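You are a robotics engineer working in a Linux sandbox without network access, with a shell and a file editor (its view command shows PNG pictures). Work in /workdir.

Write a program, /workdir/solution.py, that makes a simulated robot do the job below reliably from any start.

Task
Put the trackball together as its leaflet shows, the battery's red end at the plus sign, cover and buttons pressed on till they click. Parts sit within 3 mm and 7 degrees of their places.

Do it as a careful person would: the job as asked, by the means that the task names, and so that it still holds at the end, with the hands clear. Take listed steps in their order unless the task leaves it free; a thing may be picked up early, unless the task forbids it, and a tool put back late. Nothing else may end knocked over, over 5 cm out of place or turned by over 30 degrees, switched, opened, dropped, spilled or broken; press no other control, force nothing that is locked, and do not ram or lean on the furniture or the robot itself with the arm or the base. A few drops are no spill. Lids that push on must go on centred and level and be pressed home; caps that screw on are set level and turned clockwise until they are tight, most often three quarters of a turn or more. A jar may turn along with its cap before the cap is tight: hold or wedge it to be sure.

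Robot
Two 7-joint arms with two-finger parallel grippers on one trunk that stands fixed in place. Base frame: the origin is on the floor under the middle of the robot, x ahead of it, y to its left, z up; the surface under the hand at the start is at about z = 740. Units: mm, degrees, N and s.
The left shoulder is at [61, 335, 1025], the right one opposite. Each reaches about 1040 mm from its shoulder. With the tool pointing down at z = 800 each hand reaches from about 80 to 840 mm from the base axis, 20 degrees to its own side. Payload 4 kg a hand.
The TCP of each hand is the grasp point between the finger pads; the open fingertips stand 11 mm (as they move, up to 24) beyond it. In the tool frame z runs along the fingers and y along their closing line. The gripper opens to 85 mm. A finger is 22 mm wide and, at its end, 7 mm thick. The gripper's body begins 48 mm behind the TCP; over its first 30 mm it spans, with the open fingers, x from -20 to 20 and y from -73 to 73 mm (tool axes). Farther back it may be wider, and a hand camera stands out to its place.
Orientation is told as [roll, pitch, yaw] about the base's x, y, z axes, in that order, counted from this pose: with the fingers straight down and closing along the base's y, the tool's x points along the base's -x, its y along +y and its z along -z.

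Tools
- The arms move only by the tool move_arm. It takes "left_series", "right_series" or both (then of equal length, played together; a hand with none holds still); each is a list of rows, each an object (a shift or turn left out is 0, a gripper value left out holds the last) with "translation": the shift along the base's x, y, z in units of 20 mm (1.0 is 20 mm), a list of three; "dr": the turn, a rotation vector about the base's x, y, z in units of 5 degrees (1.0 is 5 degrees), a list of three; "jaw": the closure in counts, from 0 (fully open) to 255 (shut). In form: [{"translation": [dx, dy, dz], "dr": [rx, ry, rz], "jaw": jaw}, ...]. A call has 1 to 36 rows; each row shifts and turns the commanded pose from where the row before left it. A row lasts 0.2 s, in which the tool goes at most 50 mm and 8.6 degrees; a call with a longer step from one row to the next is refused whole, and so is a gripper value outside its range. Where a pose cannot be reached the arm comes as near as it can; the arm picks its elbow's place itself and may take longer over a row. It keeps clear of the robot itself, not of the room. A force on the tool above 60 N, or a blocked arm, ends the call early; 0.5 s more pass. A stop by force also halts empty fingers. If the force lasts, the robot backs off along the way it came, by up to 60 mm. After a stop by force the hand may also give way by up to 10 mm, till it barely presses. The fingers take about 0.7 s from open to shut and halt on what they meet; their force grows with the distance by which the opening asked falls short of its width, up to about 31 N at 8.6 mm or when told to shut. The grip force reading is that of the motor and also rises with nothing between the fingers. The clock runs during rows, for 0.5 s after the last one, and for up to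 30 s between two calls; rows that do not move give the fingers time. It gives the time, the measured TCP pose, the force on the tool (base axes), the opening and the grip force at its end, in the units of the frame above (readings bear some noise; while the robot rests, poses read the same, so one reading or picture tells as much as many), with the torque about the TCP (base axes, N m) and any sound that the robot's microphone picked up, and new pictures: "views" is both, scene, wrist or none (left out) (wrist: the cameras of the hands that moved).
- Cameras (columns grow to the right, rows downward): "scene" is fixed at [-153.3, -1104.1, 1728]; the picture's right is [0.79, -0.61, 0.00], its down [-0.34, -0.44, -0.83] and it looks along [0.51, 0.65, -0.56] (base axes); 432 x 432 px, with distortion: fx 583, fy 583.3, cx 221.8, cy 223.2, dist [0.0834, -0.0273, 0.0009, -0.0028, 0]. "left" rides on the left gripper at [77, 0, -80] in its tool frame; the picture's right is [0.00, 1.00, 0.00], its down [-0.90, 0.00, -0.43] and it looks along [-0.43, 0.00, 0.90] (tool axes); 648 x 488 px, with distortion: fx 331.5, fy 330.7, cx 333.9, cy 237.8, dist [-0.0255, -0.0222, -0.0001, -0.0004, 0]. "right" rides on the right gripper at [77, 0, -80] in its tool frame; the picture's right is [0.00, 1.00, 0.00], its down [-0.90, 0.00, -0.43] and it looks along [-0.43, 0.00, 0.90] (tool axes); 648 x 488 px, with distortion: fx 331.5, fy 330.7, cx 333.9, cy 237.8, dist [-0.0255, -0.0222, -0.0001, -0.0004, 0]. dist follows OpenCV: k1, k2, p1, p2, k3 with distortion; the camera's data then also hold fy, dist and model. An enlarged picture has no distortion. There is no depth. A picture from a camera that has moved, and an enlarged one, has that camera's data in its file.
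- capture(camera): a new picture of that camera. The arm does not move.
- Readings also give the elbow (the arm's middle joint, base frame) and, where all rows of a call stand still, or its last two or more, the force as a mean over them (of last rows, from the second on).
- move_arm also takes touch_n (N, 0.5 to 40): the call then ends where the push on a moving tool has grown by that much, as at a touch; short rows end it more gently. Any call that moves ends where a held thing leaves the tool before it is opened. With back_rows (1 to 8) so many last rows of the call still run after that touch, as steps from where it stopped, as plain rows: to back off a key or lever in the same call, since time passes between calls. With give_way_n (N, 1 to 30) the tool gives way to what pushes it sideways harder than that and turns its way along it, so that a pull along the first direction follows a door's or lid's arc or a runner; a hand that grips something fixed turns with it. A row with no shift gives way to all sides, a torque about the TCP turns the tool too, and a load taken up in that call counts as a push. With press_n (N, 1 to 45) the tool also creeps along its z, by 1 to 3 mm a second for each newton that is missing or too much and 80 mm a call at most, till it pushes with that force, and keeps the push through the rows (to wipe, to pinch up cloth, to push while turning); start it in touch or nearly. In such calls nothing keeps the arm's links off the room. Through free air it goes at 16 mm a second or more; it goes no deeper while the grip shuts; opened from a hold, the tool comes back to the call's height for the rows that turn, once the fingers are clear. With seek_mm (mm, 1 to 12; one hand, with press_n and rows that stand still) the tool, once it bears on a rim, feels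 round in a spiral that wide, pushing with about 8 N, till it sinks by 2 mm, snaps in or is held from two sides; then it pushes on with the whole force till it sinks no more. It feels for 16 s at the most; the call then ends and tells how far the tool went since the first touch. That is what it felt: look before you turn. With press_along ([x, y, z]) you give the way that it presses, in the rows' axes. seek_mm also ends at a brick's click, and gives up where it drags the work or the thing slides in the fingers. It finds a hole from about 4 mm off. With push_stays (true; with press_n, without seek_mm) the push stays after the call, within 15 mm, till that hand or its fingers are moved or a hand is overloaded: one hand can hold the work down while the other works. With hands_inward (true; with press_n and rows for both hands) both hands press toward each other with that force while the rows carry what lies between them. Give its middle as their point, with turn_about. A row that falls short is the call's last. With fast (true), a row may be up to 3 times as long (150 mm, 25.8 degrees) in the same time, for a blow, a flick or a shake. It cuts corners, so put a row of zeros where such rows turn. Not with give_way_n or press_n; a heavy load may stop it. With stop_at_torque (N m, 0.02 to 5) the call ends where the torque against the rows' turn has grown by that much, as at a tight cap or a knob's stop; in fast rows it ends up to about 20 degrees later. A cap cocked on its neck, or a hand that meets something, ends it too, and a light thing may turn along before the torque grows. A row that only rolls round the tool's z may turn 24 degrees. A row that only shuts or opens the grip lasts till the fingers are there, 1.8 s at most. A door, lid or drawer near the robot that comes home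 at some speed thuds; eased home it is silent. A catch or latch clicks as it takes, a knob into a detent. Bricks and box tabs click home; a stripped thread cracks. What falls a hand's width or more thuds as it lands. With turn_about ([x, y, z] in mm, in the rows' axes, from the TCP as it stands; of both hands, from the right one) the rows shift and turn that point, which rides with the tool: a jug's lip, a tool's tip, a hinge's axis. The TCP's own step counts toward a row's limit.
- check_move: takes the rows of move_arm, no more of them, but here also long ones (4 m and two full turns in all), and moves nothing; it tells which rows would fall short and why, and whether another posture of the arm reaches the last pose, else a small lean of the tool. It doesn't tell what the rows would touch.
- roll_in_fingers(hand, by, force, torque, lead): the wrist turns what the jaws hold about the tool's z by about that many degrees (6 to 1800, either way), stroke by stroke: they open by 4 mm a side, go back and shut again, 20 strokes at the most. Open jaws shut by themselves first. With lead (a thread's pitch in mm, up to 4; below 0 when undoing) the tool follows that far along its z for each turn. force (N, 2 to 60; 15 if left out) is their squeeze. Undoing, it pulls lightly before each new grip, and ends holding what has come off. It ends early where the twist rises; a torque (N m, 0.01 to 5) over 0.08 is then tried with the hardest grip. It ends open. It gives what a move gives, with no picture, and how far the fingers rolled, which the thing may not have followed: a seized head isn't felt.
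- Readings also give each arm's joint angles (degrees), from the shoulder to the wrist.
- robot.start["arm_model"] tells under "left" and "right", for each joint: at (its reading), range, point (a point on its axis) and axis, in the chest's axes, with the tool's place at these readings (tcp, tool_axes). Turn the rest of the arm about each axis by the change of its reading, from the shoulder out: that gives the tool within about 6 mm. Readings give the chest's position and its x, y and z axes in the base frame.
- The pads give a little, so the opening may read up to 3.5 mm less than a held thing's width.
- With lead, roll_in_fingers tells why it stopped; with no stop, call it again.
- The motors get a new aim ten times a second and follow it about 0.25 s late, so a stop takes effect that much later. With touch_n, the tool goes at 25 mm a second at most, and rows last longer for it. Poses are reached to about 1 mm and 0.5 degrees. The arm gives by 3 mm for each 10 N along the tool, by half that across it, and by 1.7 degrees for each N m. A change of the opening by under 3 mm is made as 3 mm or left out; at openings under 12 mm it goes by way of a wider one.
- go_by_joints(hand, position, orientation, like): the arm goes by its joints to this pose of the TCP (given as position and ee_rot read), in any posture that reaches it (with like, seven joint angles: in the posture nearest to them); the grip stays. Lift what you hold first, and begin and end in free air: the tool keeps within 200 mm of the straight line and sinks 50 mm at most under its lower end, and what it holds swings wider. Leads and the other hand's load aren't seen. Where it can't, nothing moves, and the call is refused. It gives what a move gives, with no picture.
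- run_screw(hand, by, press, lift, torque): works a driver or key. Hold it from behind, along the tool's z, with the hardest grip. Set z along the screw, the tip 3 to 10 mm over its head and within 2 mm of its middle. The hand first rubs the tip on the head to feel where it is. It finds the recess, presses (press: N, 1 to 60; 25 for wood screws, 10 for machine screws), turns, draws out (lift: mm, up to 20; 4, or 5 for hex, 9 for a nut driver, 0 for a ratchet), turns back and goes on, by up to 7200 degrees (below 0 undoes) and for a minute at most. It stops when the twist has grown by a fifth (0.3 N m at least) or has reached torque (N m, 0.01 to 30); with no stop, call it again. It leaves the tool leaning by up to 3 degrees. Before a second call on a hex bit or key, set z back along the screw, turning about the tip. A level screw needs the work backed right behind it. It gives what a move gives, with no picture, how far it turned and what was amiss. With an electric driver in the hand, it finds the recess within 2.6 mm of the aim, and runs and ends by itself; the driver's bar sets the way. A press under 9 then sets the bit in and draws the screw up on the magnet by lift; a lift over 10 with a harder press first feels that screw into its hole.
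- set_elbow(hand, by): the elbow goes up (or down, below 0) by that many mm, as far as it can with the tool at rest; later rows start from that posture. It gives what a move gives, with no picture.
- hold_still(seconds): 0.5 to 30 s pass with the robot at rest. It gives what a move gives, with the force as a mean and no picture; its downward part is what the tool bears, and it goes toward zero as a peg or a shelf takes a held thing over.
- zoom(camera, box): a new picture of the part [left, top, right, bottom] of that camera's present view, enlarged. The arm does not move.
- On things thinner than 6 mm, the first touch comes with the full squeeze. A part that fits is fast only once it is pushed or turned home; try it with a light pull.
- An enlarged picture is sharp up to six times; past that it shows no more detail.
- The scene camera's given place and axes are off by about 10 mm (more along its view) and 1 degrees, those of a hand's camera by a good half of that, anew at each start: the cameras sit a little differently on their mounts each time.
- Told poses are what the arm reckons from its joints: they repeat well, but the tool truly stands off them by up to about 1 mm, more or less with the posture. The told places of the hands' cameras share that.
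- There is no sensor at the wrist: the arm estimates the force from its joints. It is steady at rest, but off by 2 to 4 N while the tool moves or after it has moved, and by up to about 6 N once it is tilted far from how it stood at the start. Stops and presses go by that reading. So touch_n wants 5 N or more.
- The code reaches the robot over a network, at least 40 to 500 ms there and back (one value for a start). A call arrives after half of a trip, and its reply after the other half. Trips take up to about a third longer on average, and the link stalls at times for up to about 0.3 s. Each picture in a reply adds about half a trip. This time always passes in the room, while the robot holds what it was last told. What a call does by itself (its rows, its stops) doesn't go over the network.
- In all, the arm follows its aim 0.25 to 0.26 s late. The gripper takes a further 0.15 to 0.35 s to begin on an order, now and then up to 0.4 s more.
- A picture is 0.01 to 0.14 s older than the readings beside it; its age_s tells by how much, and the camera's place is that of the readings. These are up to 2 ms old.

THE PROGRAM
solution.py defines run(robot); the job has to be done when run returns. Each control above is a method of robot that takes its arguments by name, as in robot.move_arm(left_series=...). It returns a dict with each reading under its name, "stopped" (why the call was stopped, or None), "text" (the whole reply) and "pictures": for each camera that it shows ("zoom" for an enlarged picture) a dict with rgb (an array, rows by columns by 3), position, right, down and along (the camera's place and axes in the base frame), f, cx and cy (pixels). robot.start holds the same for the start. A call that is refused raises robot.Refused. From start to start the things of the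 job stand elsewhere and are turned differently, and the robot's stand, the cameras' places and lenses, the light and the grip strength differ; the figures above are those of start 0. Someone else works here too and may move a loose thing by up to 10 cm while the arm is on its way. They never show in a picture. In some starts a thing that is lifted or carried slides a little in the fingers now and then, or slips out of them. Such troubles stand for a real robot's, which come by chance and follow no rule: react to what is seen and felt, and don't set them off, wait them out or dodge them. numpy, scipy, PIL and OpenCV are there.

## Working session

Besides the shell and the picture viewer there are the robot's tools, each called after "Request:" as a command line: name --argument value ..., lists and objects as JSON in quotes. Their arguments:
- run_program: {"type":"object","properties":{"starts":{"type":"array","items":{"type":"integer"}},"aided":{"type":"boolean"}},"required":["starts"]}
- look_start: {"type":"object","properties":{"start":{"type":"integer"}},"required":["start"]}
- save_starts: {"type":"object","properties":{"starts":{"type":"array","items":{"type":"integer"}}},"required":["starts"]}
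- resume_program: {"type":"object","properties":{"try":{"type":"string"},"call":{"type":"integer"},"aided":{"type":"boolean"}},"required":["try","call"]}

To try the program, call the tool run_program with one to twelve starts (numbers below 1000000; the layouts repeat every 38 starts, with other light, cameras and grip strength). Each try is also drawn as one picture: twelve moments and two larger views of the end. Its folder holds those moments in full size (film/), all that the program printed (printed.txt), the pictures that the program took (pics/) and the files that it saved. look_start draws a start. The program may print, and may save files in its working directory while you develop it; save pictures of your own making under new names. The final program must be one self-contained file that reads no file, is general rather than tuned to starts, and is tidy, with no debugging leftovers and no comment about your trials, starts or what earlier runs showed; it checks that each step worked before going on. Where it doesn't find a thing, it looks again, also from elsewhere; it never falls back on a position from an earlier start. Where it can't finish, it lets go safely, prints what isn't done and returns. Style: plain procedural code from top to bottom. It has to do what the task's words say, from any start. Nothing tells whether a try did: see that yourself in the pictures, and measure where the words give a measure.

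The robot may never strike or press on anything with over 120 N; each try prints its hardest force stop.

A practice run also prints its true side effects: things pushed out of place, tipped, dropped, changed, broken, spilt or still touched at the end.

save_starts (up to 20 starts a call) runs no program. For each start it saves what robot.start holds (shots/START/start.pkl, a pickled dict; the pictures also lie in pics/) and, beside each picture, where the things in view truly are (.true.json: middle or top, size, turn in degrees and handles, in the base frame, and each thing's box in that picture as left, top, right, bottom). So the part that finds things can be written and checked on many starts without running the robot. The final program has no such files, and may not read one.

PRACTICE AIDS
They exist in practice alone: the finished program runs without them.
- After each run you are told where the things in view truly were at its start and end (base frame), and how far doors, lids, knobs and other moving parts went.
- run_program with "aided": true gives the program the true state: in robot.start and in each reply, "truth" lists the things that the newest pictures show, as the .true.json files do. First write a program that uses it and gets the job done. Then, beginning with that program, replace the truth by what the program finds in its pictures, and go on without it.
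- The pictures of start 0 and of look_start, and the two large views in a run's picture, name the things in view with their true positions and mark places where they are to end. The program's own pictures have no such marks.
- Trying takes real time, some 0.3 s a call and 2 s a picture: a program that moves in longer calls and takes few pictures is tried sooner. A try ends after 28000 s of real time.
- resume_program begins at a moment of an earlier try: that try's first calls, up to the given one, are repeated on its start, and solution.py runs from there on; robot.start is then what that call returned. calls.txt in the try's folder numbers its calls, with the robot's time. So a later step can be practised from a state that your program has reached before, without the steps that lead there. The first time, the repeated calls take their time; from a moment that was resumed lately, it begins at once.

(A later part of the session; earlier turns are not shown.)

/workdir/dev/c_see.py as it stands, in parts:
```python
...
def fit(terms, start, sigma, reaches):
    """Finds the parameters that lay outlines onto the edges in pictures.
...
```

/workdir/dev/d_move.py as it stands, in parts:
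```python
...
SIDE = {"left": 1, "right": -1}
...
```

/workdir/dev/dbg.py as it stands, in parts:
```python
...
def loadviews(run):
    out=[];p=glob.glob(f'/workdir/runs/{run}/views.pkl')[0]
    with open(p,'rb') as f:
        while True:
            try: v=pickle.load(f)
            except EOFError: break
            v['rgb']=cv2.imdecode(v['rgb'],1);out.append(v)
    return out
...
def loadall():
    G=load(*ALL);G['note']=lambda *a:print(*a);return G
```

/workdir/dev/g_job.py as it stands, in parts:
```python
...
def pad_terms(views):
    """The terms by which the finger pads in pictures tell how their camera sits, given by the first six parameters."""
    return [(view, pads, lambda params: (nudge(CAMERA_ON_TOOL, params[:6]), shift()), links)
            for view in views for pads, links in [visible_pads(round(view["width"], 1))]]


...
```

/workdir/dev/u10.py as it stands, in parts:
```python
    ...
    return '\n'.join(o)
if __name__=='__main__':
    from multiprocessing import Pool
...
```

View /tmp/a.png

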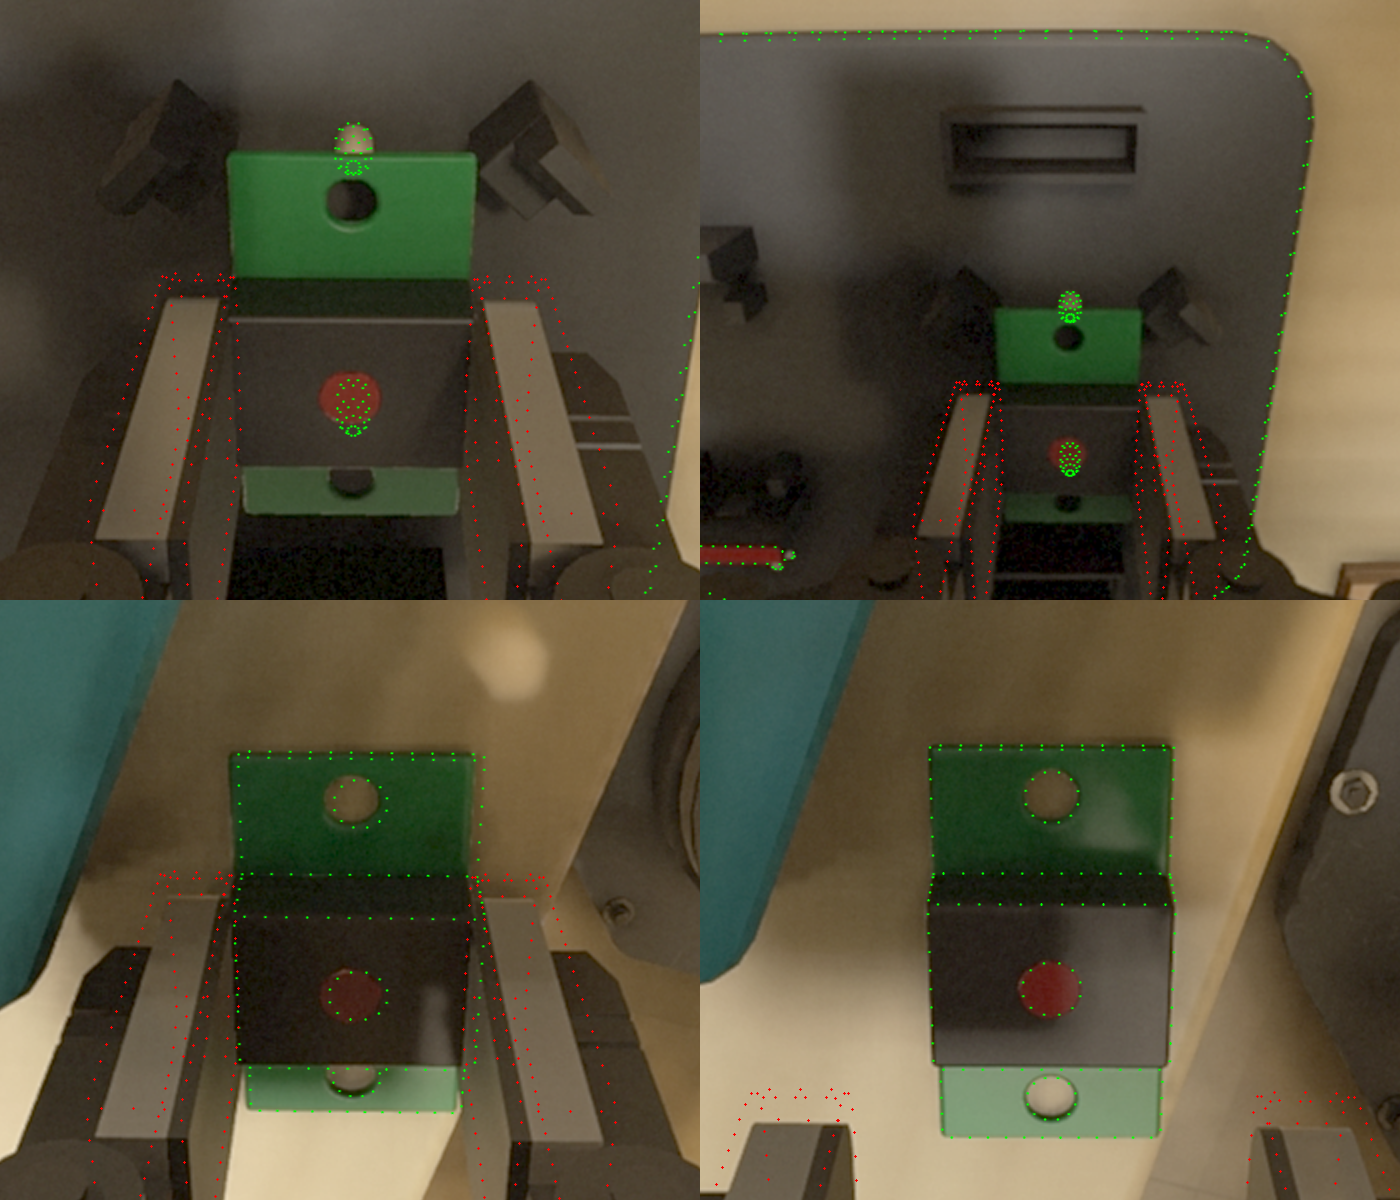

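```bash
cd /workdir/dev && cat > u12.py <<'EOF'
from dbg import *
import re,sys
G=loadall();G['note']=lambda *a:None;globals().update({k:v for k,v in G.items() if k[0]!='_'})
def test(run):
    V=loadviews(run);out=run
    for hand in SIDE:
        m=V[-1]['mounts'][hand]
        own=[v for v in V[:14] if v['hand']==hand]
        near=[v for v in V[14:] if v['hand']==hand and v['width']<70 and v['focal'][0]>400][:8]
        p0=fit(pad_terms(own[:3]),np.zeros(6),[5,5,8,0.3,0.3,0.3],[14,12,8,5,5])[0]
        _,c=fit(pad_terms(own),m,[0.01]*6,[1])
        p,c2=fit(pad_terms(own),m,[3,1,0.3,0.01,0.01,0.01],[6,4,2,1,1])
        out+=' | %s %s first %s share %.2f -> %s %.2f'%(hand[0],m.round(1),p0[:3].round(1),c[:,1].sum()/c[:,0].sum(),(p-m)[:2].round(1),c2[:,1].sum()/c2[:,0].sum())
    return out
if __name__=='__main__':
    from multiprocessing import Pool
    runs=[os.path.basename(p) for a in sys.argv[1:] for p in sorted(glob.glob(f'/workdir/runs/{a}*'))]
    with Pool(2) as P:
        for o in P.imap(test,runs): print(re.sub(r' +',' ',o),flush=True)
EOF
timeout 570 python3 u12.py 043 044 034 035
```

```text
043_start190 | l [-0.7 8. 0.3 0.2 0.3 -0.1] first [-0.4 7.6 0.7] share 0.68 -> [-0.1 -0. ] 0.67 | r [ 3.3 2.1 -2.4 -0.1 -0.1 -0. ] first [ 3. 2.2 -2.2] share 0.65 -> [-0.2 0. ] 0.63
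043_start191 | l [-3.3 3.6 -5.6 -0.1 -0.4 0.2] first [-4.4 3.4 -5.6] share 0.70 -> [-0.3 -0. ] 0.69 | r [-2. 7. 1.7 -0.2 -0.5 -0.9] first [-2.8 8.5 0.9] share 0.64 -> [-0. 0.] 0.64
043_start192 | l [-3.9 1.9 1.7 -0.6 0.1 0.3] first [-4.4 2.6 2. ] share 0.69 -> [-0.3 0. ] 0.68 | r [ 0.2 0.6 12.1 0.3 -0.5 -0.1] first [-0.6 0.4 11.3] share 0.62 -> [-0.1 -0. ] 0.60
043_start193 | l [ 4.7 0.5 6.2 -0.9 0.4 -0. ] first [4.9 2. 6.6] share 0.66 -> [-0.1 -0. ] 0.66 | r [-0.7 -2. 2.4 -0.3 -0.4 0.5] first [-1.7 -2. 1.5] share 0.56 -> [-0. 0.] 0.56
043_start194 | l [-1.4 1.1 -8.4 0.6 -0.4 -0.2] first [-2.2 0.1 -8.8] share 0.64 -> [-0.1 -0. ] 0.64 | r [ 6.2 2.8 -0.2 0.3 0.2 -0.6] first [ 6.2 3.2 -0.2] share 0.64 -> [-0. -0.] 0.64
043_start195 | l [1.9 0.7 1.6 0.3 0.2 0.1] first [1.9 0.1 1.8] share 0.70 -> [-0.1 -0. ] 0.69 | r [ 3.6 1. -1.7 -0.4 -0.1 0. ] first [ 3.4 1.8 -1.9] share 0.66 -> [-0.1 0. ] 0.66
043_start196 | l [-0.1 1.1 -3.8 0.1 -0.1 -0.3] first [-0.5 1.2 -3.8] share 0.67 -> [-0. 0.] 0.68 | r [-5.4 2.5 10.6 -0.2 -0.3 -0.4] first [-6.2 3.3 10.2] share 0.63 -> [-0.1 -0. ] 0.63
043_start197 | l [-3.6 4.7 -2.2 0.5 0. -0.2] first [-3.8 3.9 -2.3] share 0.68 -> [-0.1 -0. ] 0.68 | r [ 0.1 -0.4 -8.3 -0.4 -0.3 -0.1] first [-1.4 1.3 -7.6] share 0.41 -> [-0.8 0.6] 0.67
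043_start198 | l [-0.9 -3.6 -1.2 0.1 0.1 0. ] first [-1.5 -3.6 -0.6] share 0.70 -> [-0.4 0.1] 0.69 | r [ 9.7 -4.2 3.6 0.1 -0.1 -0. ] first [ 9. -4.2 3.9] share 0.64 -> [-0.5 0.1] 0.66
043_start199 | l [ 4.3 5.6 -13.5 -0.4 -0.2 0. ] first [ 3.6 6.2 -13.3] share 0.66 -> [-0.1 -0. ] 0.66 | r [-5.9 -3.6 5.6 0.1 -0.3 -0.3] first [-6.2 -3.2 4.9] share 0.66 -> [ 0. -0.] 0.66
043_start200 | l [ 4.8 -4.8 -5.7 -0.1 0. 0.1] first [ 4.2 -4.7 -5.2] share 0.66 -> [-0.3 -0.1] 0.65 | r [ 1.7 1.2 -2. -0.5 -0.4 -0. ] first [ 0.8 2. -2.5] share 0.65 -> [-0.1 -0. ] 0.65
043_start201 | l [ 0.5 1.9 -10.5 -0.5 -0.9 -0.2] first [ -1.6 3.2 -11.3] share 0.62 -> [-0.3 0. ] 0.62 | r [ 5.5 0.2 -7.3 0.1 -0.5 -0.4] first [ 4.4 0.6 -7.9] share 0.63 -> [-0.2 -0. ] 0.64
044_start202 | l [-11.1 5.1 16.4 -0. -0.6 -0.1] first [-11.9 5.2 15.7] share 0.68 -> [-0.1 0. ] 0.67 | r [-2.4 -3.6 -0.7 0.1 -0.5 -0.1] first [-3.3 -3.4 -1.1] share 0.67 -> [-0.1 0. ] 0.67
044_start203 | l [-4.7 -3.2 3.8 -0.6 0.1 0.6] first [-4.9 -2.8 3.9] share 0.64 -> [-0.1 0. ] 0.64 | r [ 10.3 1.9 -12.4 -0.1 0. -0.2] first [ 8.9 2. -11. ] share 0.40 -> [-1. -0.5] 0.66
044_start204 | l [-6.2 -3.6 6.8 0.2 -0.1 0.1] first [-6.9 -4.3 6.9] share 0.63 -> [-0.4 -0.2] 0.63 | r [ 5.9 2. -9.4 0.2 -0. -0.5] first [ 5.4 2.3 -9.4] share 0.67 -> [-0.1 0. ] 0.67
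044_start205 | l [-5.4 -6.7 11. -0.5 0.3 0.6] first [-5.1 -6.6 13.2] share 0.24 -> [ 0.1 -0. ] 0.56 | r [ 5.5 -3. -6.6 -0.5 -0.2 -0.5] first [ 4.8 -1.3 -6.8] share 0.60 -> [-0.3 -0.1] 0.60
044_start206 | l [-2.8 -1.7 2.3 -0. -0.3 0.2] first [-4.2 -2.5 3.4] share 0.38 -> [-0.9 -0.6] 0.67 | r [ 4.6 3.7 -2.9 0.1 -0.4 0.3] first [ 3.4 3.3 -2.8] share 0.61 -> [-0.5 0.1] 0.62
044_start207 | l [ 7.2 0.7 -12.2 -0.3 0.2 0.5] first [ 6.6 0.7 -11.3] share 0.65 -> [-0.3 0. ] 0.65 | r [-1.7 -3.9 -4. -0.2 -0.4 0.1] first [-2.6 -3.5 -4.2] share 0.58 -> [-0.2 0. ] 0.58
044_start208 | l [ 1.5 -0.6 2.6 0.2 0.6 -0.1] first [ 1.6 -1.1 4.2] share 0.44 -> [-0.5 -0.4] 0.66 | r [-8. -2.7 10.9 -0.2 -0.2 -0.5] first [-8.2 -1.7 10.5] share 0.68 -> [-0.1 0. ] 0.68
044_start209 | l [-0.6 -1.4 -2.4 0.3 -0.5 0.1] first [-1.6 -2.1 -2.8] share 0.72 -> [-0.2 -0. ] 0.71 | r [ 0.2 6. -13.6 -0.4 -0.6 -0. ] first [ -1.3 7. -13.3] share 0.47 -> [-0.4 0.3] 0.67
044_start210 | l [ 6.3 -1.9 -11.7 0.1 -0.1 -0.3] first [ 5.3 -1.7 -10.9] share 0.65 -> [-0.5 -0. ] 0.65 | r [-2.7 -0.9 1.2 -0.1 -0.7 1. ] first [-4. -2. 0.5] share 0.62 -> [-0.2 -0. ] 0.62
044_start211 | l [ 3. -2.7 -3.6 0.2 -0.2 -0.5] first [ 2.5 -2.3 -3.9] share 0.70 -> [-0. 0.] 0.70 | r [-1.3 2.3 6.7 0.1 -0.4 0.7] first [-1.9 1.3 6.1] share 0.62 -> [-0.2 0. ] 0.62
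044_start212 | l [-2.7 6.2 -9.6 0.5 -0.6 -0.1] first [ -4. 5.2 -10. ] share 0.64 -> [-0.2 -0.1] 0.64 | r [ 0.6 4. -6. -0.4 0.1 -0.2] first [-2.1 3.3 -2.3] share 0.62 -> [-0. -0.] 0.62
044_start213 | l [-12.2 -0.3 4.9 0. -0. -0.4] first [-10. 0.6 5.5] share 0.40 -> [2.2 0.3] 0.69 | r [-3.3 3.2 -3.3 -1. -0.2 0.3] first [-3.8 4.5 -3.2] share 0.62 -> [-0.2 -0. ] 0.62
034_start165 | l [-2.4 4.5 4.2 0. 0.2 -0.3] first [-2.4 4.9 4.5] share 0.58 -> [-0. 0.] 0.57 | r [-0.4 -1. -6.4 -0.3 0.2 -0.5] first [-0.2 0.4 -6.3] share 0.62 -> [-0. 0.] 0.63
034_start167 | l [ 1.1 -4.1 3.3 -0. -0.6 0.4] first [-0. -4.5 2.6] share 0.60 -> [-0.1 -0. ] 0.59 | r [-4. 1.7 -5.9 -0.6 -0.3 -0.4] first [-4.6 3.3 -6.2] share 0.62 -> [-0.1 0. ] 0.62
034_start168 | l [-1.2 4.2 -3.2 0.2 -0.3 -0.5] first [-2.8 4.4 -3. ] share 0.66 -> [-0.4 0. ] 0.66 | r [-2.4 3.4 7.9 0.3 -0.4 0.2] first [-3.1 2.6 7.5] share 0.62 -> [-0.1 -0. ] 0.62
034_start169 | l [-2.4 0.3 1.7 -0.4 -0.5 0.3] first [-3.6 0.7 1.3] share 0.64 -> [-0.3 0.1] 0.65 | r [-10.9 0. 14.9 0.1 -0.1 0. ] first [-10.9 -0.2 14.7] share 0.63 -> [-0. -0.] 0.63
034_start170 | l [ 6. -3. 4.6 -0.1 0.4 -0.5] first [ 5.4 -2.4 6.1] share 0.41 -> [-0.8 -0.4] 0.68 | r [-2.2 3.9 10.9 -0.2 -0.6 0.4] first [-3.2 3.6 10.2] share 0.68 -> [-0.2 0. ] 0.68
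034_start171 | l [-1.6 4.4 -6.2 -0.1 0. 0. ] first [-1.7 4.5 -6.1] share 0.72 -> [-0.1 -0. ] 0.72 | r [-2.5 -0.8 1.8 0. -0.2 0.2] first [-2.9 -1.1 1.6] share 0.62 -> [-0.2 -0. ] 0.62
034_start172 | l [ 6.2 2. -3.4 0.6 0.1 -1. ] first [ 4.8 2.1 -2.7] share 0.63 -> [-0.4 -0.1] 0.63 | r [ 3.2 2.2 -4.3 -0. 0. -0. ] first [ 2.8 2.2 -4.1] share 0.62 -> [-0.3 -0. ] 0.62
034_start173 | l [-2.7 -0.9 -1.8 0.2 0.6 -0.4] first [-2.1 -0.7 -1. ] share 0.70 -> [-0.1 -0. ] 0.70 | r [ 5.8 1.2 1. -0.3 -0.3 -0. ] first [5.1 1.9 0.6] share 0.60 -> [-0.2 -0. ] 0.61
034_start174 | l [ 0.3 0.1 0.4 0. 0.1 -0.1] first [0.2 0.1 0.4] share 0.62 -> [-0. -0.] 0.62 | r [ 1.3 -2.1 -1.7 -0.6 -0.7 0.2] first [ 0.3 -1.2 -2.7] share 0.66 -> [-0.1 -0. ] 0.66
034_start175 | l [ 1.7 0.9 -4. -0.2 0. -0.6] first [ 1.3 2.2 -3.7] share 0.69 -> [-0.2 0. ] 0.69 | r [ 3.5 1.3 -10.6 -0.3 0.3 -0.8] first [ 3.7 2.9 -10.2] share 0.63 -> [-0.1 -0. ] 0.63
034_start176 | l [ 4.5 0.5 -3.2 -0.9 -0.8 0.2] first [ 1.8 2.4 -3.1] share 0.36 -> [-1. 0.6] 0.65 | r [ 3.7 2.5 1. -0.1 -0.3 0.9] first [3.1 1.3 0.6] share 0.67 -> [-0.1 0. ] 0.67
035_start178 | l [ 1.4 0. -7.5 -0. -1. 0.3] first [-0.7 -0.5 -8.3] share 0.62 -> [-0.3 -0.2] 0.62 | r [-4.7 3.3 0. -0.3 0.6 -0.1] first [-4. 4. 0.6] share 0.68 -> [-0.1 -0. ] 0.68
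035_start179 | l [-5.3 -1.8 -0.6 -0.3 0.1 0.2] first [-5.4 -1.6 -0.2] share 0.65 -> [-0.2 -0. ] 0.66 | r [ 1.1 -0.9 4. -0.3 -0.1 -0.3] first [0.8 0.1 3.9] share 0.64 -> [-0.1 0. ] 0.64
035_start180 | l [ 7.2 -0.4 -0.8 -0.5 -0.3 -0.7] first [ 6.5 1.6 -1.1] share 0.63 -> [-0.1 -0.1] 0.63 | r [ 2. -1.1 1.3 -0.3 -0.6 -0.5] first [1. 0.4 0.6] share 0.63 -> [-0.2 -0. ] 0.62
035_start181 | l [-4.6 -2.5 7.3 -0.5 0. -0.2] first [-4.9 -1.4 7.5] share 0.65 -> [-0.2 0.1] 0.64 | r [-3. -0.6 -0.4 -0.4 -1. 0.2] first [-4.7 0.1 -0.8] share 0.57 -> [-0.4 0.1] 0.66
035_start182 | l [ 7.9 -7.6 -6.1 0.3 -0. 0.1] first [ 4. -5.8 -1.3] share 0.64 -> [-0.1 0. ] 0.64 | r [-3.1 -1.6 -4.7 -0.7 -0.3 0.4] first [-3.1 -0.7 -5. ] share 0.65 -> [-0.1 0. ] 0.66
035_start183 | l [-2.5 0.7 13.4 -0.6 -0.2 0.5] first [-2.9 0.9 13. ] share 0.71 -> [-0.1 0. ] 0.71 | r [ 5.6 -2.8 -5. 0. -0.6 -0.4] first [ 4.4 -2.2 -6. ] share 0.66 -> [-0. 0.] 0.66
035_start184 | l [ 5.8 4.5 -6.7 0.1 -0.6 -0.4] first [ 4.5 4.7 -7.3] share 0.71 -> [-0.2 -0. ] 0.70 | r [ 7.8 -1.1 -3. 0.5 0.2 -0.8] first [ 6.9 -0.9 -2.5] share 0.66 -> [-0.2 0. ] 0.66
035_start186 | l [-2.3 -2.5 5.2 -0.7 -0.3 -0.4] first [-2.9 -0.6 4.3] share 0.67 -> [-0.1 0. ] 0.68 | r [ 4.8 -1. -6. 0.3 -0.9 0.1] first [ 3. -1.7 -7.3] share 0.63 -> [-0.2 -0. ] 0.63
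035_start187 | l [ 4.8 2.7 -8.3 0.2 -0.8 -0.1] first [ 2.5 2.1 -8.5] share 0.46 -> [-0.6 -0.3] 0.66 | r [-2. -0. -3.9 0.4 -0.2 0. ] first [-2.6 -0.8 -4.1] share 0.66 -> [-0.2 0. ] 0.66
035_start189 | l [ 2.6 -5. -5.3 0.4 0.3 -0.3] first [ 2.2 -5.4 -4.4] share 0.64 -> [-0.4 -0.2] 0.65 | r [-8.8 7. 4.4 0.6 0. -0.9] first [-9.1 7.1 4.6] share 0.70 -> [-0.2 0.2] 0.69
```

```bash
cd /workdir/dev && wc -l *.py && cat d_move.py
```

```text
   158 a_geom.py
   119 b_shapes.py
   164 c_see.py
    13 chk.py
   163 d_move.py
    70 dbg.py
    20 e1.py
    20 e2.py
    30 e3.py
    41 e4.py
    31 e5.py
   338 e_find.py
     4 ed.py
   223 f_plan.py
   661 g_job.py
    36 lib0.py
    24 m2.py
     9 m3.py
    47 m4.py
    67 meas1.py
     6 mk.py
    15 mos.py
    27 ortho.py
    13 picks.py
    40 pts.py
    12 rep.py
    17 rep2.py
    22 t1.py
    24 t10.py
     8 t2.py
    15 t3.py
    11 t4.py
    30 t5.py
    24 t6.py
    12 t7.py
    11 t8.py
    37 t9.py
    16 tab.py
     7 tmp_t.py
    11 u1.py
    43 u10.py
    19 u11.py
    19 u12.py
    10 u2.py
    25 u3.py
    32 u4.py
    11 u5.py
    22 u6.py
    15 u7.py
    13 u8.py
    18 u9.py
     5 v1.py
    15 v2.py
    26 v3.py
    29 v4.py
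    17 v5.py
    13 v6.py
    30 v7.py
    10 v8.py
    10 w1.py
    12 w2.py
    22 w3.py
    27 w4.py
    24 w5.py
    10 w6.py
    27 w7.py
     9 w8.py
     9 w9.py
    37 x_drop.py
     3 x_nodetour.py
     8 x_probe.py
    13 x_res.py
    29 x_scan.py
    44 x_slide.py
    13 x_two.py
    35 z_notes.py
  3300 total
# ---------------------------------------------------------------------------
# Moving the arms
# ---------------------------------------------------------------------------

SIDE = {"left": 1, "right": -1}
DOWN = turn(y=180)


def tool_at(x, y, z, yaw=0.0, pitch=0.0, roll=0.0):
    return shift(x, y, z) @ turn(z=yaw) @ turn(y=pitch) @ turn(x=roll) @ DOWN


def angles_of(tool):
    """Yaw, pitch and roll of a tool pose."""
    return Rotation.from_matrix((tool @ DOWN)[:3, :3]).as_euler("ZYX", degrees=True)


def raised(pose, by):
    return shift(z=by) @ pose


def wrapped(angle):
    return (angle + 180) % 360 - 180


def postures(hand, tools):
    """Joint angles for a stack of tool poses with the elbow up, and the wrist's distance from the shoulder."""
    side = SIDE[hand]
    span = tools[:, :3, 3] - 309.5 * tools[:, :3, 2] - [60, 330 * side, 1025]
    stretch = np.linalg.norm(span, axis=1, keepdims=True)
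    line = span / stretch
    forward = np.minimum((421 ** 2 - 314.5 ** 2 + stretch ** 2) / (2 * stretch), 420.9)
    elbow = forward * line + np.sqrt(421 ** 2 - forward ** 2) * unit([0, 0, 1] - line * line[:, 2:])
    upper, fore, pointing = unit(elbow), unit(span - elbow), tools[:, :3, 2]
    elbow_axis, wrist_axis = unit(np.cross([0, 0, 1], line)), unit(np.cross(fore, pointing))

    def angle(a, b, axis):
        return np.degrees(np.arctan2((np.cross(a, b) * axis).sum(axis=1), (a * b).sum(axis=1)))

    joints = np.c_[-side * np.degrees(np.arctan2(line[:, 1], line[:, 0])), np.degrees(np.arccos(upper[:, 2])),
                   np.zeros(len(tools)), angle(upper, fore, elbow_axis), side * angle(elbow_axis, wrist_axis, fore),
                   angle(fore, pointing, wrist_axis), side * angle(wrist_axis, -tools[:, :3, 1], pointing)]
    return joints, stretch[:, 0]


def strain(hand, tools):
    """How near each tool pose is to the arm's limits: 0 is at ease, over 1 is out of reach."""
    joints, stretch = postures(hand, np.asarray(tools))
    return np.max([np.zeros(len(joints)), (stretch - 700) / 30, (abs(joints[:, 6]) - 150) / 20,
                   (joints[:, 5] - 100) / 13, (30 - joints[:, 5]) / 16, (joints[:, 3] - 125) / 15,
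                   (abs(joints[:, 4]) - 120) / 40], axis=0)


def path_between(start, end, laps=0, stride=40.0):
    """Tool poses on the straight way between two, with this many extra turns about the upright."""
    first, last = np.r_[start[:3, 3], angles_of(start)], np.r_[end[:3, 3], angles_of(end)]
    change = last - first
    change[3] = wrapped(change[3]) + 360 * laps
    count = max(1, math.ceil(max(norm(change[:3]) / stride, abs(change[3:]).sum() / 8.0)))
    return [tool_at(*(first + change * (k + 1) / count)) for k in range(count)]


def drawn_in(hand, tool):
    """The pose, drawn toward the shoulder as far as it lies out of reach."""
    span = tool[:3, 3] - 309.5 * tool[:3, 2] - [60, 330 * SIDE[hand], 1025]
    excess = max(0.0, norm(span[:2]) - math.sqrt(max(730 ** 2 - span[2] ** 2, 0)))
    return shift(*(-unit(span[:2]) * excess)) @ tool


def way_round(hand, start, end, last_joint, stride):
    """The path between two tool poses on which the wrist neither winds up nor straightens."""
    options = []
    for laps, upright in itertools.product((0, 1, -1), (False, True)):
        first, last = [tool_at(*pose[:3, 3], angles_of(pose)[0]) if upright else pose for pose in (start, end)]
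        path = path_between(first, last, laps, stride)
        if upright:
            path = path_between(start, first) + path + path_between(last, end)
        path = [drawn_in(hand, tool) for tool in path]
        joints = postures(hand, np.array(path))[0]
        wound = abs(np.unwrap(np.r_[last_joint, joints[:, 6]], period=360)[-1]) - 176
        straightened = min(joints[0, 5], joints[-1, 5], 30) - 3 - joints[:, 5].min()
        options.append((max(wound, 0) + max(straightened, 0), len(path), path))
    return min(options, key=lambda option: option[:2])[2]


def command(job, name, **arguments):
    """Calls one of the robot's controls and keeps its readings."""
    reply = getattr(job["robot"], name)(**arguments)
    job["readings"].update({key: value for key, value in reply.items() if key != "pictures"})
    job["clicks"] += any(sound in str(reply.get("heard")) for sound in ("snap", "click"))
    note_reply(job, name, arguments, reply)
    return reply


def read_tool(job, hand):
    roll, pitch, yaw = job["readings"][hand + "_ee_rot"]
    return tool_at(*job["readings"][hand + "_position"], yaw, pitch, roll)


def tool_pose(job, hand):
    """Where the tool is, in the frame in which its camera's last picture was told."""
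    return nudge(read_tool(job, hand), job["offsets"][hand])


def opening(job, hand):
    return float(job["readings"][hand + "_grip_width"])


def jaw_counts(width):
    widths, counts = [0, 8.8, 18.4, 31.2, 45.1, 58.3, 72.5, 85.2], [255, 230, 200, 160, 120, 80, 40, 0]
    return int(round(np.interp(width, widths, counts)))


def follow(job, hand, path, width=None, **options):
    """Takes the tool through a list of poses. Gives the last reply; its "stopped" tells of an early end."""
    rows = []
    for start, end in zip([tool_pose(job, hand)] + path, path):
        step = step_between(start, end)
        rows.append({"translation": (step[:3] / 20).tolist(), "dr": (step[3:] / 5).tolist()})
        if width is not None:
            rows[-1]["jaw"] = jaw_counts(width)
    for first in range(0, len(rows), 36):
        reply = command(job, "move_arm", **{hand + "_series": rows[first:first + 36]}, **options)
        if reply["stopped"] or norm(step_between(path[:first + 36][-1], tool_pose(job, hand))) > 8:
            break
    return reply


def move_to(job, hand, tool, stride=25.0, width=None, **options):
    return follow(job, hand, path_between(tool_pose(job, hand), tool, 0, stride), width, **options)


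def set_fingers(job, hand, width):
    return command(job, "move_arm", **{hand + "_series": [{"jaw": jaw_counts(width)}, {}]})


def look(job, hand, target=None, radius=60.0):
    """A picture from a hand's camera: all of its view, or enlarged around a point."""
    if target is None:
        picture = command(job, "capture", camera=hand)["pictures"][hand]
    else:
        whole = make_view(job["robot"].start["pictures"][hand], hand, 0.0)
        whole["tool"] = tool_pose(job, hand)
        local = apply(inverse(camera_pose(whole, job["mounts"])), target)
        size = np.array(whole["rgb"].shape[1::-1], float)
        half = size * np.clip(radius * whole["focal"][0] / max(local[2], 50) / size[1], 0.1, 0.5)
        middle = np.clip(project(whole, local), half, size - half)
        window = [int(edge) for edge in np.r_[middle - half, middle + half]]
        picture = command(job, "zoom", camera=hand, box=window)["pictures"]["zoom"]
    view = make_view(picture, hand, opening(job, hand))
    view["tool"][:3, 3] -= job["biases"][hand]
    job["offsets"][hand] = step_between(read_tool(job, hand), view["tool"])
    note_view(job, view)
    return view


def aimed_at(target, distance, yaw, pitch):
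    """The tool pose from which the camera looks straight at a point."""
    tool = tool_at(0, 0, 0, yaw, pitch)
    camera = tool @ CAMERA_ON_TOOL
    return shift(*(target - distance * camera[:3, 2] - camera[:3, 3])) @ tool
```

```bash
cd /workdir/dev && cat e_find.py
```

```text
# ---------------------------------------------------------------------------
# Finding things on the table
# ---------------------------------------------------------------------------

CELL, MAP_CORNER, MAP_SIZE = 2.0, np.array([320.0, -560.0]), (300, 560)
VOXEL = np.array([CELL, CELL, 4.0])

# For each kind of thing: its colour, the height of its coloured top, that top's outline, and a hole in it.
LOOKS = {"base": ("dark", 10, rounded(128, 136, 15), None),
         "sensor": ("green", 2, rounded(44, 24), rounded(18, 24)),
         "battery": ("blue", 9, rounded(36, 14), None),
         "cup": ("pale", 10, circle(26), circle(12)),
         "cover": ("teal", 18, rounded(78, 38, 8), None),
         "button": ("orange", 20, rounded(52, 20, 5), None),
         "ball": ("red", 24, circle(22), None)}

# The ways in which each kind of thing can rest on the table, about the middle of its coloured top.
ON_SIDE = {"sensor": shift(0, 5, 12) @ turn(x=90), "cup": shift(0, 8, 26) @ turn(x=90),
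           "cover": shift(0, 12, 18) @ turn(x=90), "button": shift(0, 16, 10) @ turn(x=90)}
UPSIDE_DOWN = {kind: shift(z=height) @ turn(x=180)
               for kind, height in (("sensor", 10), ("cup", 16), ("cover", 24), ("button", 22))}
RESTS = {"base": [turn(z=angle) for angle in (0, 90, 180, 270)],
         "sensor": [shift()],
         "battery": [shift(7, 0, 7), turn(z=180) @ shift(7, 0, 7)],
         "cup": [shift(), UPSIDE_DOWN["cup"]],
         "cover": [shift(), ON_SIDE["cover"], turn(z=180) @ ON_SIDE["cover"], UPSIDE_DOWN["cover"]],
         "button": [shift(), shift(z=7), ON_SIDE["button"], turn(z=180) @ ON_SIDE["button"], UPSIDE_DOWN["button"]],
         "ball": [shift(z=22)]}
# How far a thing's lowest point is above the table: on the table, and in its cradle, holder or stand.
SUPPORTS = {"sensor": [0.3], "battery": [0, 4], "cup": [0], "cover": [0], "button": [0, 7], "ball": [0.3, 4.3]}


def ramp(values, low, high):
    return np.clip((values - low) / (high - low), 0, 1)


def colours_of(view):
    """For each colour, how much each pixel has it. The table's wood sets the white balance."""
    if "colours" not in view:
        smooth = cv2.GaussianBlur(view["rgb"].astype(np.float32), (0, 0), 1.0)
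        red, green, blue = np.moveaxis(log_light(smooth), 2, 0)
        u, v = red - green, blue - green
        wood = (abs(u - 0.24) < 0.12) & (abs(v + 0.52) < 0.16) & (green > 4.2)
        if wood.mean() > 0.05:
            u, v = u - np.median(u[wood]) + 0.24, v - np.median(v[wood]) - 0.52
        neutral = ramp(v - 0.5 * u, -0.58, -0.4) * ramp(abs(u - 0.1), 0.45, 0.3)
        orange_in_glare = ramp(u + 0.6 * v, 0.06, 0.18) * ramp(u, 1.0, 0.85) * ramp(v, -0.2, -0.35)
        view["colours"] = {"red": ramp(u, 0.9, 1.3) * ramp(v, -0.8, -0.6),
                           "orange": np.maximum(ramp(u, 0.56, 0.72) * ramp(v, -0.55, -0.75), orange_in_glare),
                           "teal": ramp(u, -0.1, -0.4) * ramp(v, -0.45, -0.3),
                           "green": ramp(u, 0.05, -0.25) * ramp(v, -0.2, -0.4),
                           "blue": ramp(v - u, -0.1, 0.2) * ramp(v, -0.15, 0.05),
                           "pale": neutral * ramp(green, 3.8, 4.3), "dark": neutral * ramp(green, 4.8, 4.4),
                           "wood": ramp(np.hypot(u - 0.24, 0.7 * (v + 0.5)), 0.15, 0.07)}
    return view["colours"]


def covered_by(job, view, solids):
    """The pixels of a view that the solids cover, and a few around them."""
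    mask = np.zeros(view["rgb"].shape[:2], np.uint8)
    to_camera = inverse(camera_pose(view, job["mounts"]))
    for piece in solids:
        cv2.fillConvexPoly(mask, cv2.convexHull(project(view, apply(to_camera, piece["corners"])).astype(np.int32)), 1)
    return cv2.dilate(mask, np.ones((9, 9)))


def from_above(job, view, image, height):
    """An image of a view laid onto the table's map at a height, and the cells that the view shows."""
    hidden = covered_by(job, view, placed(finger_shape(round(view["width"])), view["tool"]))
    cells = np.stack([*np.meshgrid(*map(np.arange, MAP_SIZE), indexing="ij"), np.zeros(MAP_SIZE)], axis=-1)
    local = apply(inverse(camera_pose(view, job["mounts"])), cells * CELL + [*MAP_CORNER, TABLE + height])
    pixels = project(view, local)
    shown = in_picture(view, pixels) & (local[..., 2] > 30) & (sample(hidden, pixels) == 0)
    return sample(image.astype(np.float32), pixels), shown


def colour_map(job, views, colour, height):
    layers_seen = [from_above(job, view, colours_of(view)[colour], height) for view in views]
    total = sum(values * shown for values, shown in layers_seen)
    return (total / np.maximum(sum(shown * 1.0 for _, shown in layers_seen), 1)).astype(np.float32)


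def stamp(outline, angle, radius):
    """A turned outline, filled, on a square of map cells."""
    image = np.zeros((2 * radius + 1,) * 2, np.uint8)
    corners = apply(turn(z=angle), layers((outline, 0)))[:, 1::-1] / CELL + radius
    return cv2.fillConvexPoly(image, (corners * 16).astype(np.int32), 1, shift=4)


def best_matches(image, kernels, count, apart):
    """The best places of turned kernels on a map: (response, pose on the table) for each."""
    responses = np.array([cv2.filter2D(image, -1, kernel, borderType=cv2.BORDER_CONSTANT)
                          for kernel in kernels.values()])
    best, matches = responses.max(axis=0), []
    for _ in range(count):
        row, column = np.unravel_index(best.argmax(), best.shape)
        angle = list(kernels)[responses[:, row, column].argmax()]
        pose = shift(*(MAP_CORNER + [row * CELL, column * CELL]), TABLE) @ turn(z=angle)
        matches.append((float(best[row, column]), pose))
        cv2.circle(best, (int(column), int(row)), round(apart / CELL), -1.0, -1)
    return matches


def patches_like(job, kind, views, height):
    """Where the views show, at a height, a patch with the colour and outline of a kind of thing."""
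    colour, _, outline, hole = LOOKS[kind]
    radius, kernels = round(np.linalg.norm(outline, axis=1).max() / CELL) + 8, {}
    for angle in [0] if kind in ("cup", "ball") else range(0, 180, 10):
        whole = stamp(outline, angle, radius)
        inside = whole if hole is None else whole * (1 - stamp(hole, angle, radius))
        around = cv2.dilate(whole, np.ones((3, 3)), iterations=5) - whole
        kernels[angle] = (inside / inside.sum() - around / around.sum()).astype(np.float32)
    matches = best_matches(colour_map(job, views, colour, height), kernels, 8, 0.9 * np.ptp(outline[:, 1]))
    least = max(0.15, 0.3 * matches[0][0])
    return [(response, pose) for response, pose in matches if response > least and in_reach(job, pose)]


def in_reach(job, pose):
    """Whether a part could be here: not on the leaflet, and not far from where the parts were at first."""
    if any(np.all(abs(apply(inverse(foot), pose[:3, 3])[:2] - [150, 0]) < [150, 210]) for foot in job["leaflets"]):
        return False
    return job["work area"] is None or cv2.pointPolygonTest(job["work area"], pose[:2, 3], True) > -160


def find_leaflet(job, views):
    """The pose of the leaflet's foot, where pale card begins behind the bare table, as a list of one or none."""
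    strips = [rounded(12, 400, 0, x) for x in (6, -6)]
    kernels = {angle: (stamp(strips[0], angle, 102) - 1.0 * stamp(strips[1], angle, 102)).astype(np.float32) / 1200
               for angle in range(-12, 13, 3)}
    response, pose = best_matches(colour_map(job, views, "pale", 2), kernels, 1, 1)[0]
    return [pose] if response > 0.15 else []


def refine(job, pieces, pose, views, sigma, reaches, others=()):
    """Lays a shape onto the views. Gives its pose, and the share and number of outline points that lie on edges."""
    terms = []
    for view in sorted(views, key=lambda view: norm(view["tool"][:3, 3] - pose[:3, 3])):
        camera = camera_pose(view, job["mounts"])
        corners = project(view, apply(inverse(camera) @ pose, pieces[0]["corners"]))
        if len(terms) < 7 and in_picture(view, corners).any():
            terms.append((view, pieces, lambda step, camera=camera: (camera, nudge(pose, step)),
                          placed(finger_shape(round(view["width"])), view["tool"]) + list(others)))
    if not terms:
        return pose, 1.0, 0
    step, counts = fit(terms, np.zeros(6), sigma, reaches)
    in_view, on_edge = counts.sum(axis=0)
    return nudge(pose, step), on_edge / in_view if in_view else 1.0, on_edge


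def resting_guesses(job, kind, views):
    """For each patch that looks like a kind of thing: its response, and the poses in which the thing may rest there."""
    return [(response, [patch @ rest for rest in RESTS[kind]])
            for response, patch in patches_like(job, kind, views, LOOKS[kind][1])]


def probes(kind):
    """Points in the coloured solid of a part and just outside it, about its middle, with weights for and against."""
    piece, middle, hole = solids_of(SHAPES[kind])[0], middle_of(kind, shift()), LOOKS[kind][3]
    points = middle + np.random.default_rng(0).uniform(-1, 1, (6000, 3)) * (np.ptp(piece["corners"], axis=0) / 2 + 8)
    depth = (points @ piece["planes"][:, :3].T + piece["planes"][:, 3]).max(axis=1)
    if hole is not None:
        depth[np.all(abs(points[:, :2]) < hole.max(axis=0), axis=1) & (depth < 0)] = 1
    inside, outside = points[depth < 0][:80], points[(depth > 2) & (depth < 8)][:120]
    weights = np.r_[np.ones(len(inside)) / len(inside), -np.ones(len(outside)) / len(outside)]
    return np.vstack([inside, outside]) - middle, weights


def best_fillings(kind, space, cell):
    """How well a part can fill the coloured space around one of its cells, and the poses in which it does so best."""
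    points, weights = probes(kind)
    turns = Rotation.random(1 if kind == "ball" else 400, random_state=0).as_matrix()
    turned, middles = points @ turns.transpose(0, 2, 1) / VOXEL, np.tile(np.array(cell, float), (len(turns), 1))
    for stride in (6, 4, 2):
        steps = np.array(list(itertools.product((-stride, 0, stride), repeat=3))) / VOXEL
        cells = [np.moveaxis(turned + (middles + step + 0.5)[:, None], 2, 0).astype(int) for step in steps]
        scores = np.array([space.take(np.ravel_multi_index(index, space.shape, mode="clip")) @ weights
                           for index in cells])
        middles += steps[scores.argmax(axis=0)]
    poses = []
    for k in np.argsort(-scores.max(axis=0))[:10]:
        pose = shift(*(middles[k] * VOXEL + [*MAP_CORNER, TABLE]))
        pose[:3, :3] = turns[k]
        poses.append(pose @ shift(*-middle_of(kind, shift())))
    return max(float(scores.max()), 0.01), poses


def tumbled_guesses(job, kind, views):
    """The same for a part that has fallen, and may lie at any angle, also on other things."""
    space = np.stack([colour_map(job, views, LOOKS[kind][0], height) for height in np.arange(16) * VOXEL[2]], axis=-1)
    blobs = gaussian_filter(space, 5 / VOXEL) - gaussian_filter(space, [28, 28, 5] / VOXEL)
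    peaks = best_matches(blobs.max(axis=2), {0: np.ones((1, 1))}, 30, 30)
    cells = [((patch[:2, 3] - MAP_CORNER) / CELL).astype(int) for response, patch in peaks
             if response > 0.12 and in_reach(job, patch)]
    guesses = [best_fillings(kind, space, [*cell, blobs[tuple(cell)].argmax()]) for cell in cells[:12]]
    return sorted(guesses, key=lambda guess: -guess[0])[:5]


def candidates(job, pieces, guesses, views, loose, others=(), flips=()):
    """The best fit for each patch as (response, share, count, pose). Loose tells how far height and tilt may be off."""
    def best_of(starts):
        wide, narrow = [6, 6, loose, 2 * loose, 2 * loose, 8], [3, 3, 3 * loose, 6 * loose, 6 * loose, 5]
        rough = [refine(job, pieces, start, views, wide, [8, 5], others)[0] for start in starts]
        fits = [refine(job, pieces, pose, views, narrow, [3, 2, 1.5, 1.5], others) for pose in rough]
        return max(fits, key=lambda result: result[1] * min(result[2], 40) * result[2] ** 0.25)

    found = []
    for response, starts in guesses:
        pose, share, count = best_of(starts)
        if flips:
            pose, share, count = best_of([pose] + [pose @ flip for flip in flips])
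        note("  candidate", pose[:3, 3], pose[2, :3], share, count, response) if share > 0.4 else None
        if count >= 20:
            found.append((response, share, count, pose))
    return sorted(found, key=lambda candidate: -candidate[0] * candidate[1] ** 2)


def find_base(job, views):
    """The base's pose, or None."""
    found = candidates(job, assembly(job), resting_guesses(job, "base", views), views, 0.01)
    return next((pose for _, share, _, pose in found if share > 0.35), None)


def doubt(job, kind, count, pose):
    """What speaks against a fit: few outline points, a place far off or in the air, or a vain close look there."""
    middle = middle_of(kind, pose)
    far = max(norm(middle[:2] - job["base"][:2, 3]) - 330, 0)
    afloat = lowest(SHAPES[kind], pose) > TABLE + 16 and not on_base(job, pose)
    vain = sum(other == kind and norm(middle - place) < 30 for other, place in job["vain looks"])
    return 8 / count + far / 1000 + 0.25 * afloat + 0.1 * vain


def find_parts(job, kind, wanted, views):
    """The poses of up to so many loose parts of a kind."""
    taken = [middle_of(kind, job["base"] @ pose) for other, pose in job["fitted"] if other == kind]
    others, poses = placed(assembly(job), job["base"]), []
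    found = candidates(job, SHAPES[kind], [(0.8, [seat]) for seat in free_seats(job, kind)], views, 1.0, others)
    searches = [(resting_guesses, 1.0, [], 0.65), (tumbled_guesses, 5.0, flips_of(kind), 0.48)]
    for guesses, loose, flips, least in searches:
        if len(poses) < wanted:
            found += candidates(job, SHAPES[kind], guesses(job, kind, views), views, loose, others, flips)
        rated = [(share - doubt(job, kind, count, pose), response, pose) for response, share, count, pose in found]
        for trust, _, pose in sorted(rated, key=lambda entry: -entry[0] * math.sqrt(entry[1])):
            if trust > least and all(norm(middle_of(kind, pose) - other) > 17 for other in taken):
                poses.append(plain(kind, pose) if on_base(job, pose) else settled(kind, pose, 3.5))
                taken.append(middle_of(kind, pose))
    return poses[:wanted]


def middle_of(kind, pose):
    return apply(pose, solids_of(SHAPES[kind])[0]["corners"].mean(axis=0))


def flips_of(kind):
    """The turns about a part's middle after which its outline is much the same."""
    middle = middle_of(kind, shift())
    flips = turn(y=180), turn(x=90), turn(x=-90), turn(x=30), turn(x=-30)
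    return [shift(*middle) @ flip @ shift(*-middle) for flip in flips]


def lowest(pieces, pose):
    return min(apply(pose, piece["corners"])[:, 2].min() for piece in solids_of(pieces))


def plain(kind, pose):
    """The pose without the turns that make no difference to a ball or a battery."""
    if kind == "ball":
        return shift(*pose[:3, 3])
    if kind == "battery":
        slope = math.degrees(math.asin(np.clip(pose[2, 0], -1, 1)))
        return shift(*pose[:3, 3]) @ turn(z=heading(pose)) @ turn(y=-slope)
    return pose


def settled(kind, pose, slack):
    """The pose set level, if it nearly is, and onto what bears it, if it is within the slack of that."""
    pose = plain(kind, pose)
    axis = max(np.vstack([pose[:3, :3].T, -pose[:3, :3].T]), key=lambda direction: direction[2])
    if axis[2] > math.cos(math.radians(8)):
        middle = middle_of(kind, pose)
        pose = shift(*middle) @ turn(*np.degrees(np.cross(axis, [0, 0, 1]))) @ shift(*-middle) @ pose
    gaps = lowest(SHAPES[kind], pose) - TABLE - np.array(SUPPORTS[kind])
    gap = gaps[abs(gaps).argmin()]
    return raised(pose, -gap) if abs(gap) < slack or gaps[0] < 0 else pose


def assembly(job):
    """The base with the parts that are fitted to it."""
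    return SHAPES["base"] + [piece for kind, pose in job["fitted"] for piece in placed(SHAPES[kind], pose)]


def free_seats(job, kind):
    return [job["base"] @ seat for seat in SEATS[kind]
            if not any(other == kind and norm(seat[:3, 3] - pose[:3, 3]) < 9 for other, pose in job["fitted"])]


def on_base(job, pose):
    return bool(np.all(abs((inverse(job["base"]) @ pose)[:2, 3]) < 75))


def surroundings(job, but=None):
    """The solids of all known things, but for one loose part."""
    pieces = placed(assembly(job), job["base"])
    for foot in job["leaflets"]:
        pieces += placed(SHAPES["leaflet"], foot)
    for part in job["loose"]:
        if part is not but:
            pieces += placed(SHAPES[part["kind"]], part["pose"])
        if part["kind"] == "battery" and 2 < part["pose"][2, 3] - TABLE - 7 < 6.5:
            pieces += placed(CRADLE, part["pose"])
    return solids_of(pieces)


def seen_through(job, views, masks, height):
    """The cells of the table's map at a height that some view shows within its mask, or that no view shows."""
    free, unseen = np.zeros(MAP_SIZE, np.uint8), np.ones(MAP_SIZE, np.uint8)
    for view, mask in zip(views, masks):
        values, shown = from_above(job, view, mask, height)
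        free |= shown & (values > 0.5)
        unseen &= ~shown
    return cv2.morphologyEx(free | unseen, cv2.MORPH_OPEN, np.ones((3, 3)))


def map_clutter(job, views):
    """For each cell of the table's map, how far it is from any unknown thing: on the table, and 30 mm above it."""
    low = seen_through(job, views, [colours_of(view)["wood"] for view in views], 0.0)
    for kind, pose in [("base", job["base"])] + [(part["kind"], part["pose"]) for part in job["loose"]]:
        corners = np.vstack([apply(pose, piece["corners"]) for piece in solids_of(SHAPES[kind])])
        outline = cv2.convexHull(((corners[:, :2] - MAP_CORNER) / CELL)[:, ::-1].round().astype(np.int32))
        cv2.polylines(cv2.fillConvexPoly(low, outline, 1), [outline], True, 1, 5)
    known = surroundings(dict(job, leaflets=[]))
    masks = [colours_of(view)["wood"] + colours_of(view)["pale"] + covered_by(job, view, known) for view in views]
    return [cv2.distanceTransform(cv2.morphologyEx(free, cv2.MORPH_CLOSE, np.ones((4, 4))), cv2.DIST_L2, 5) * CELL
            for free in (low, seen_through(job, views, masks, 30.0))]


def room_at(room, points):
    cells = np.clip(((points[:, :2] - MAP_CORNER) / CELL).round().astype(int), 0, np.array(MAP_SIZE) - 1)
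    return room[cells[:, 0], cells[:, 1]]
```

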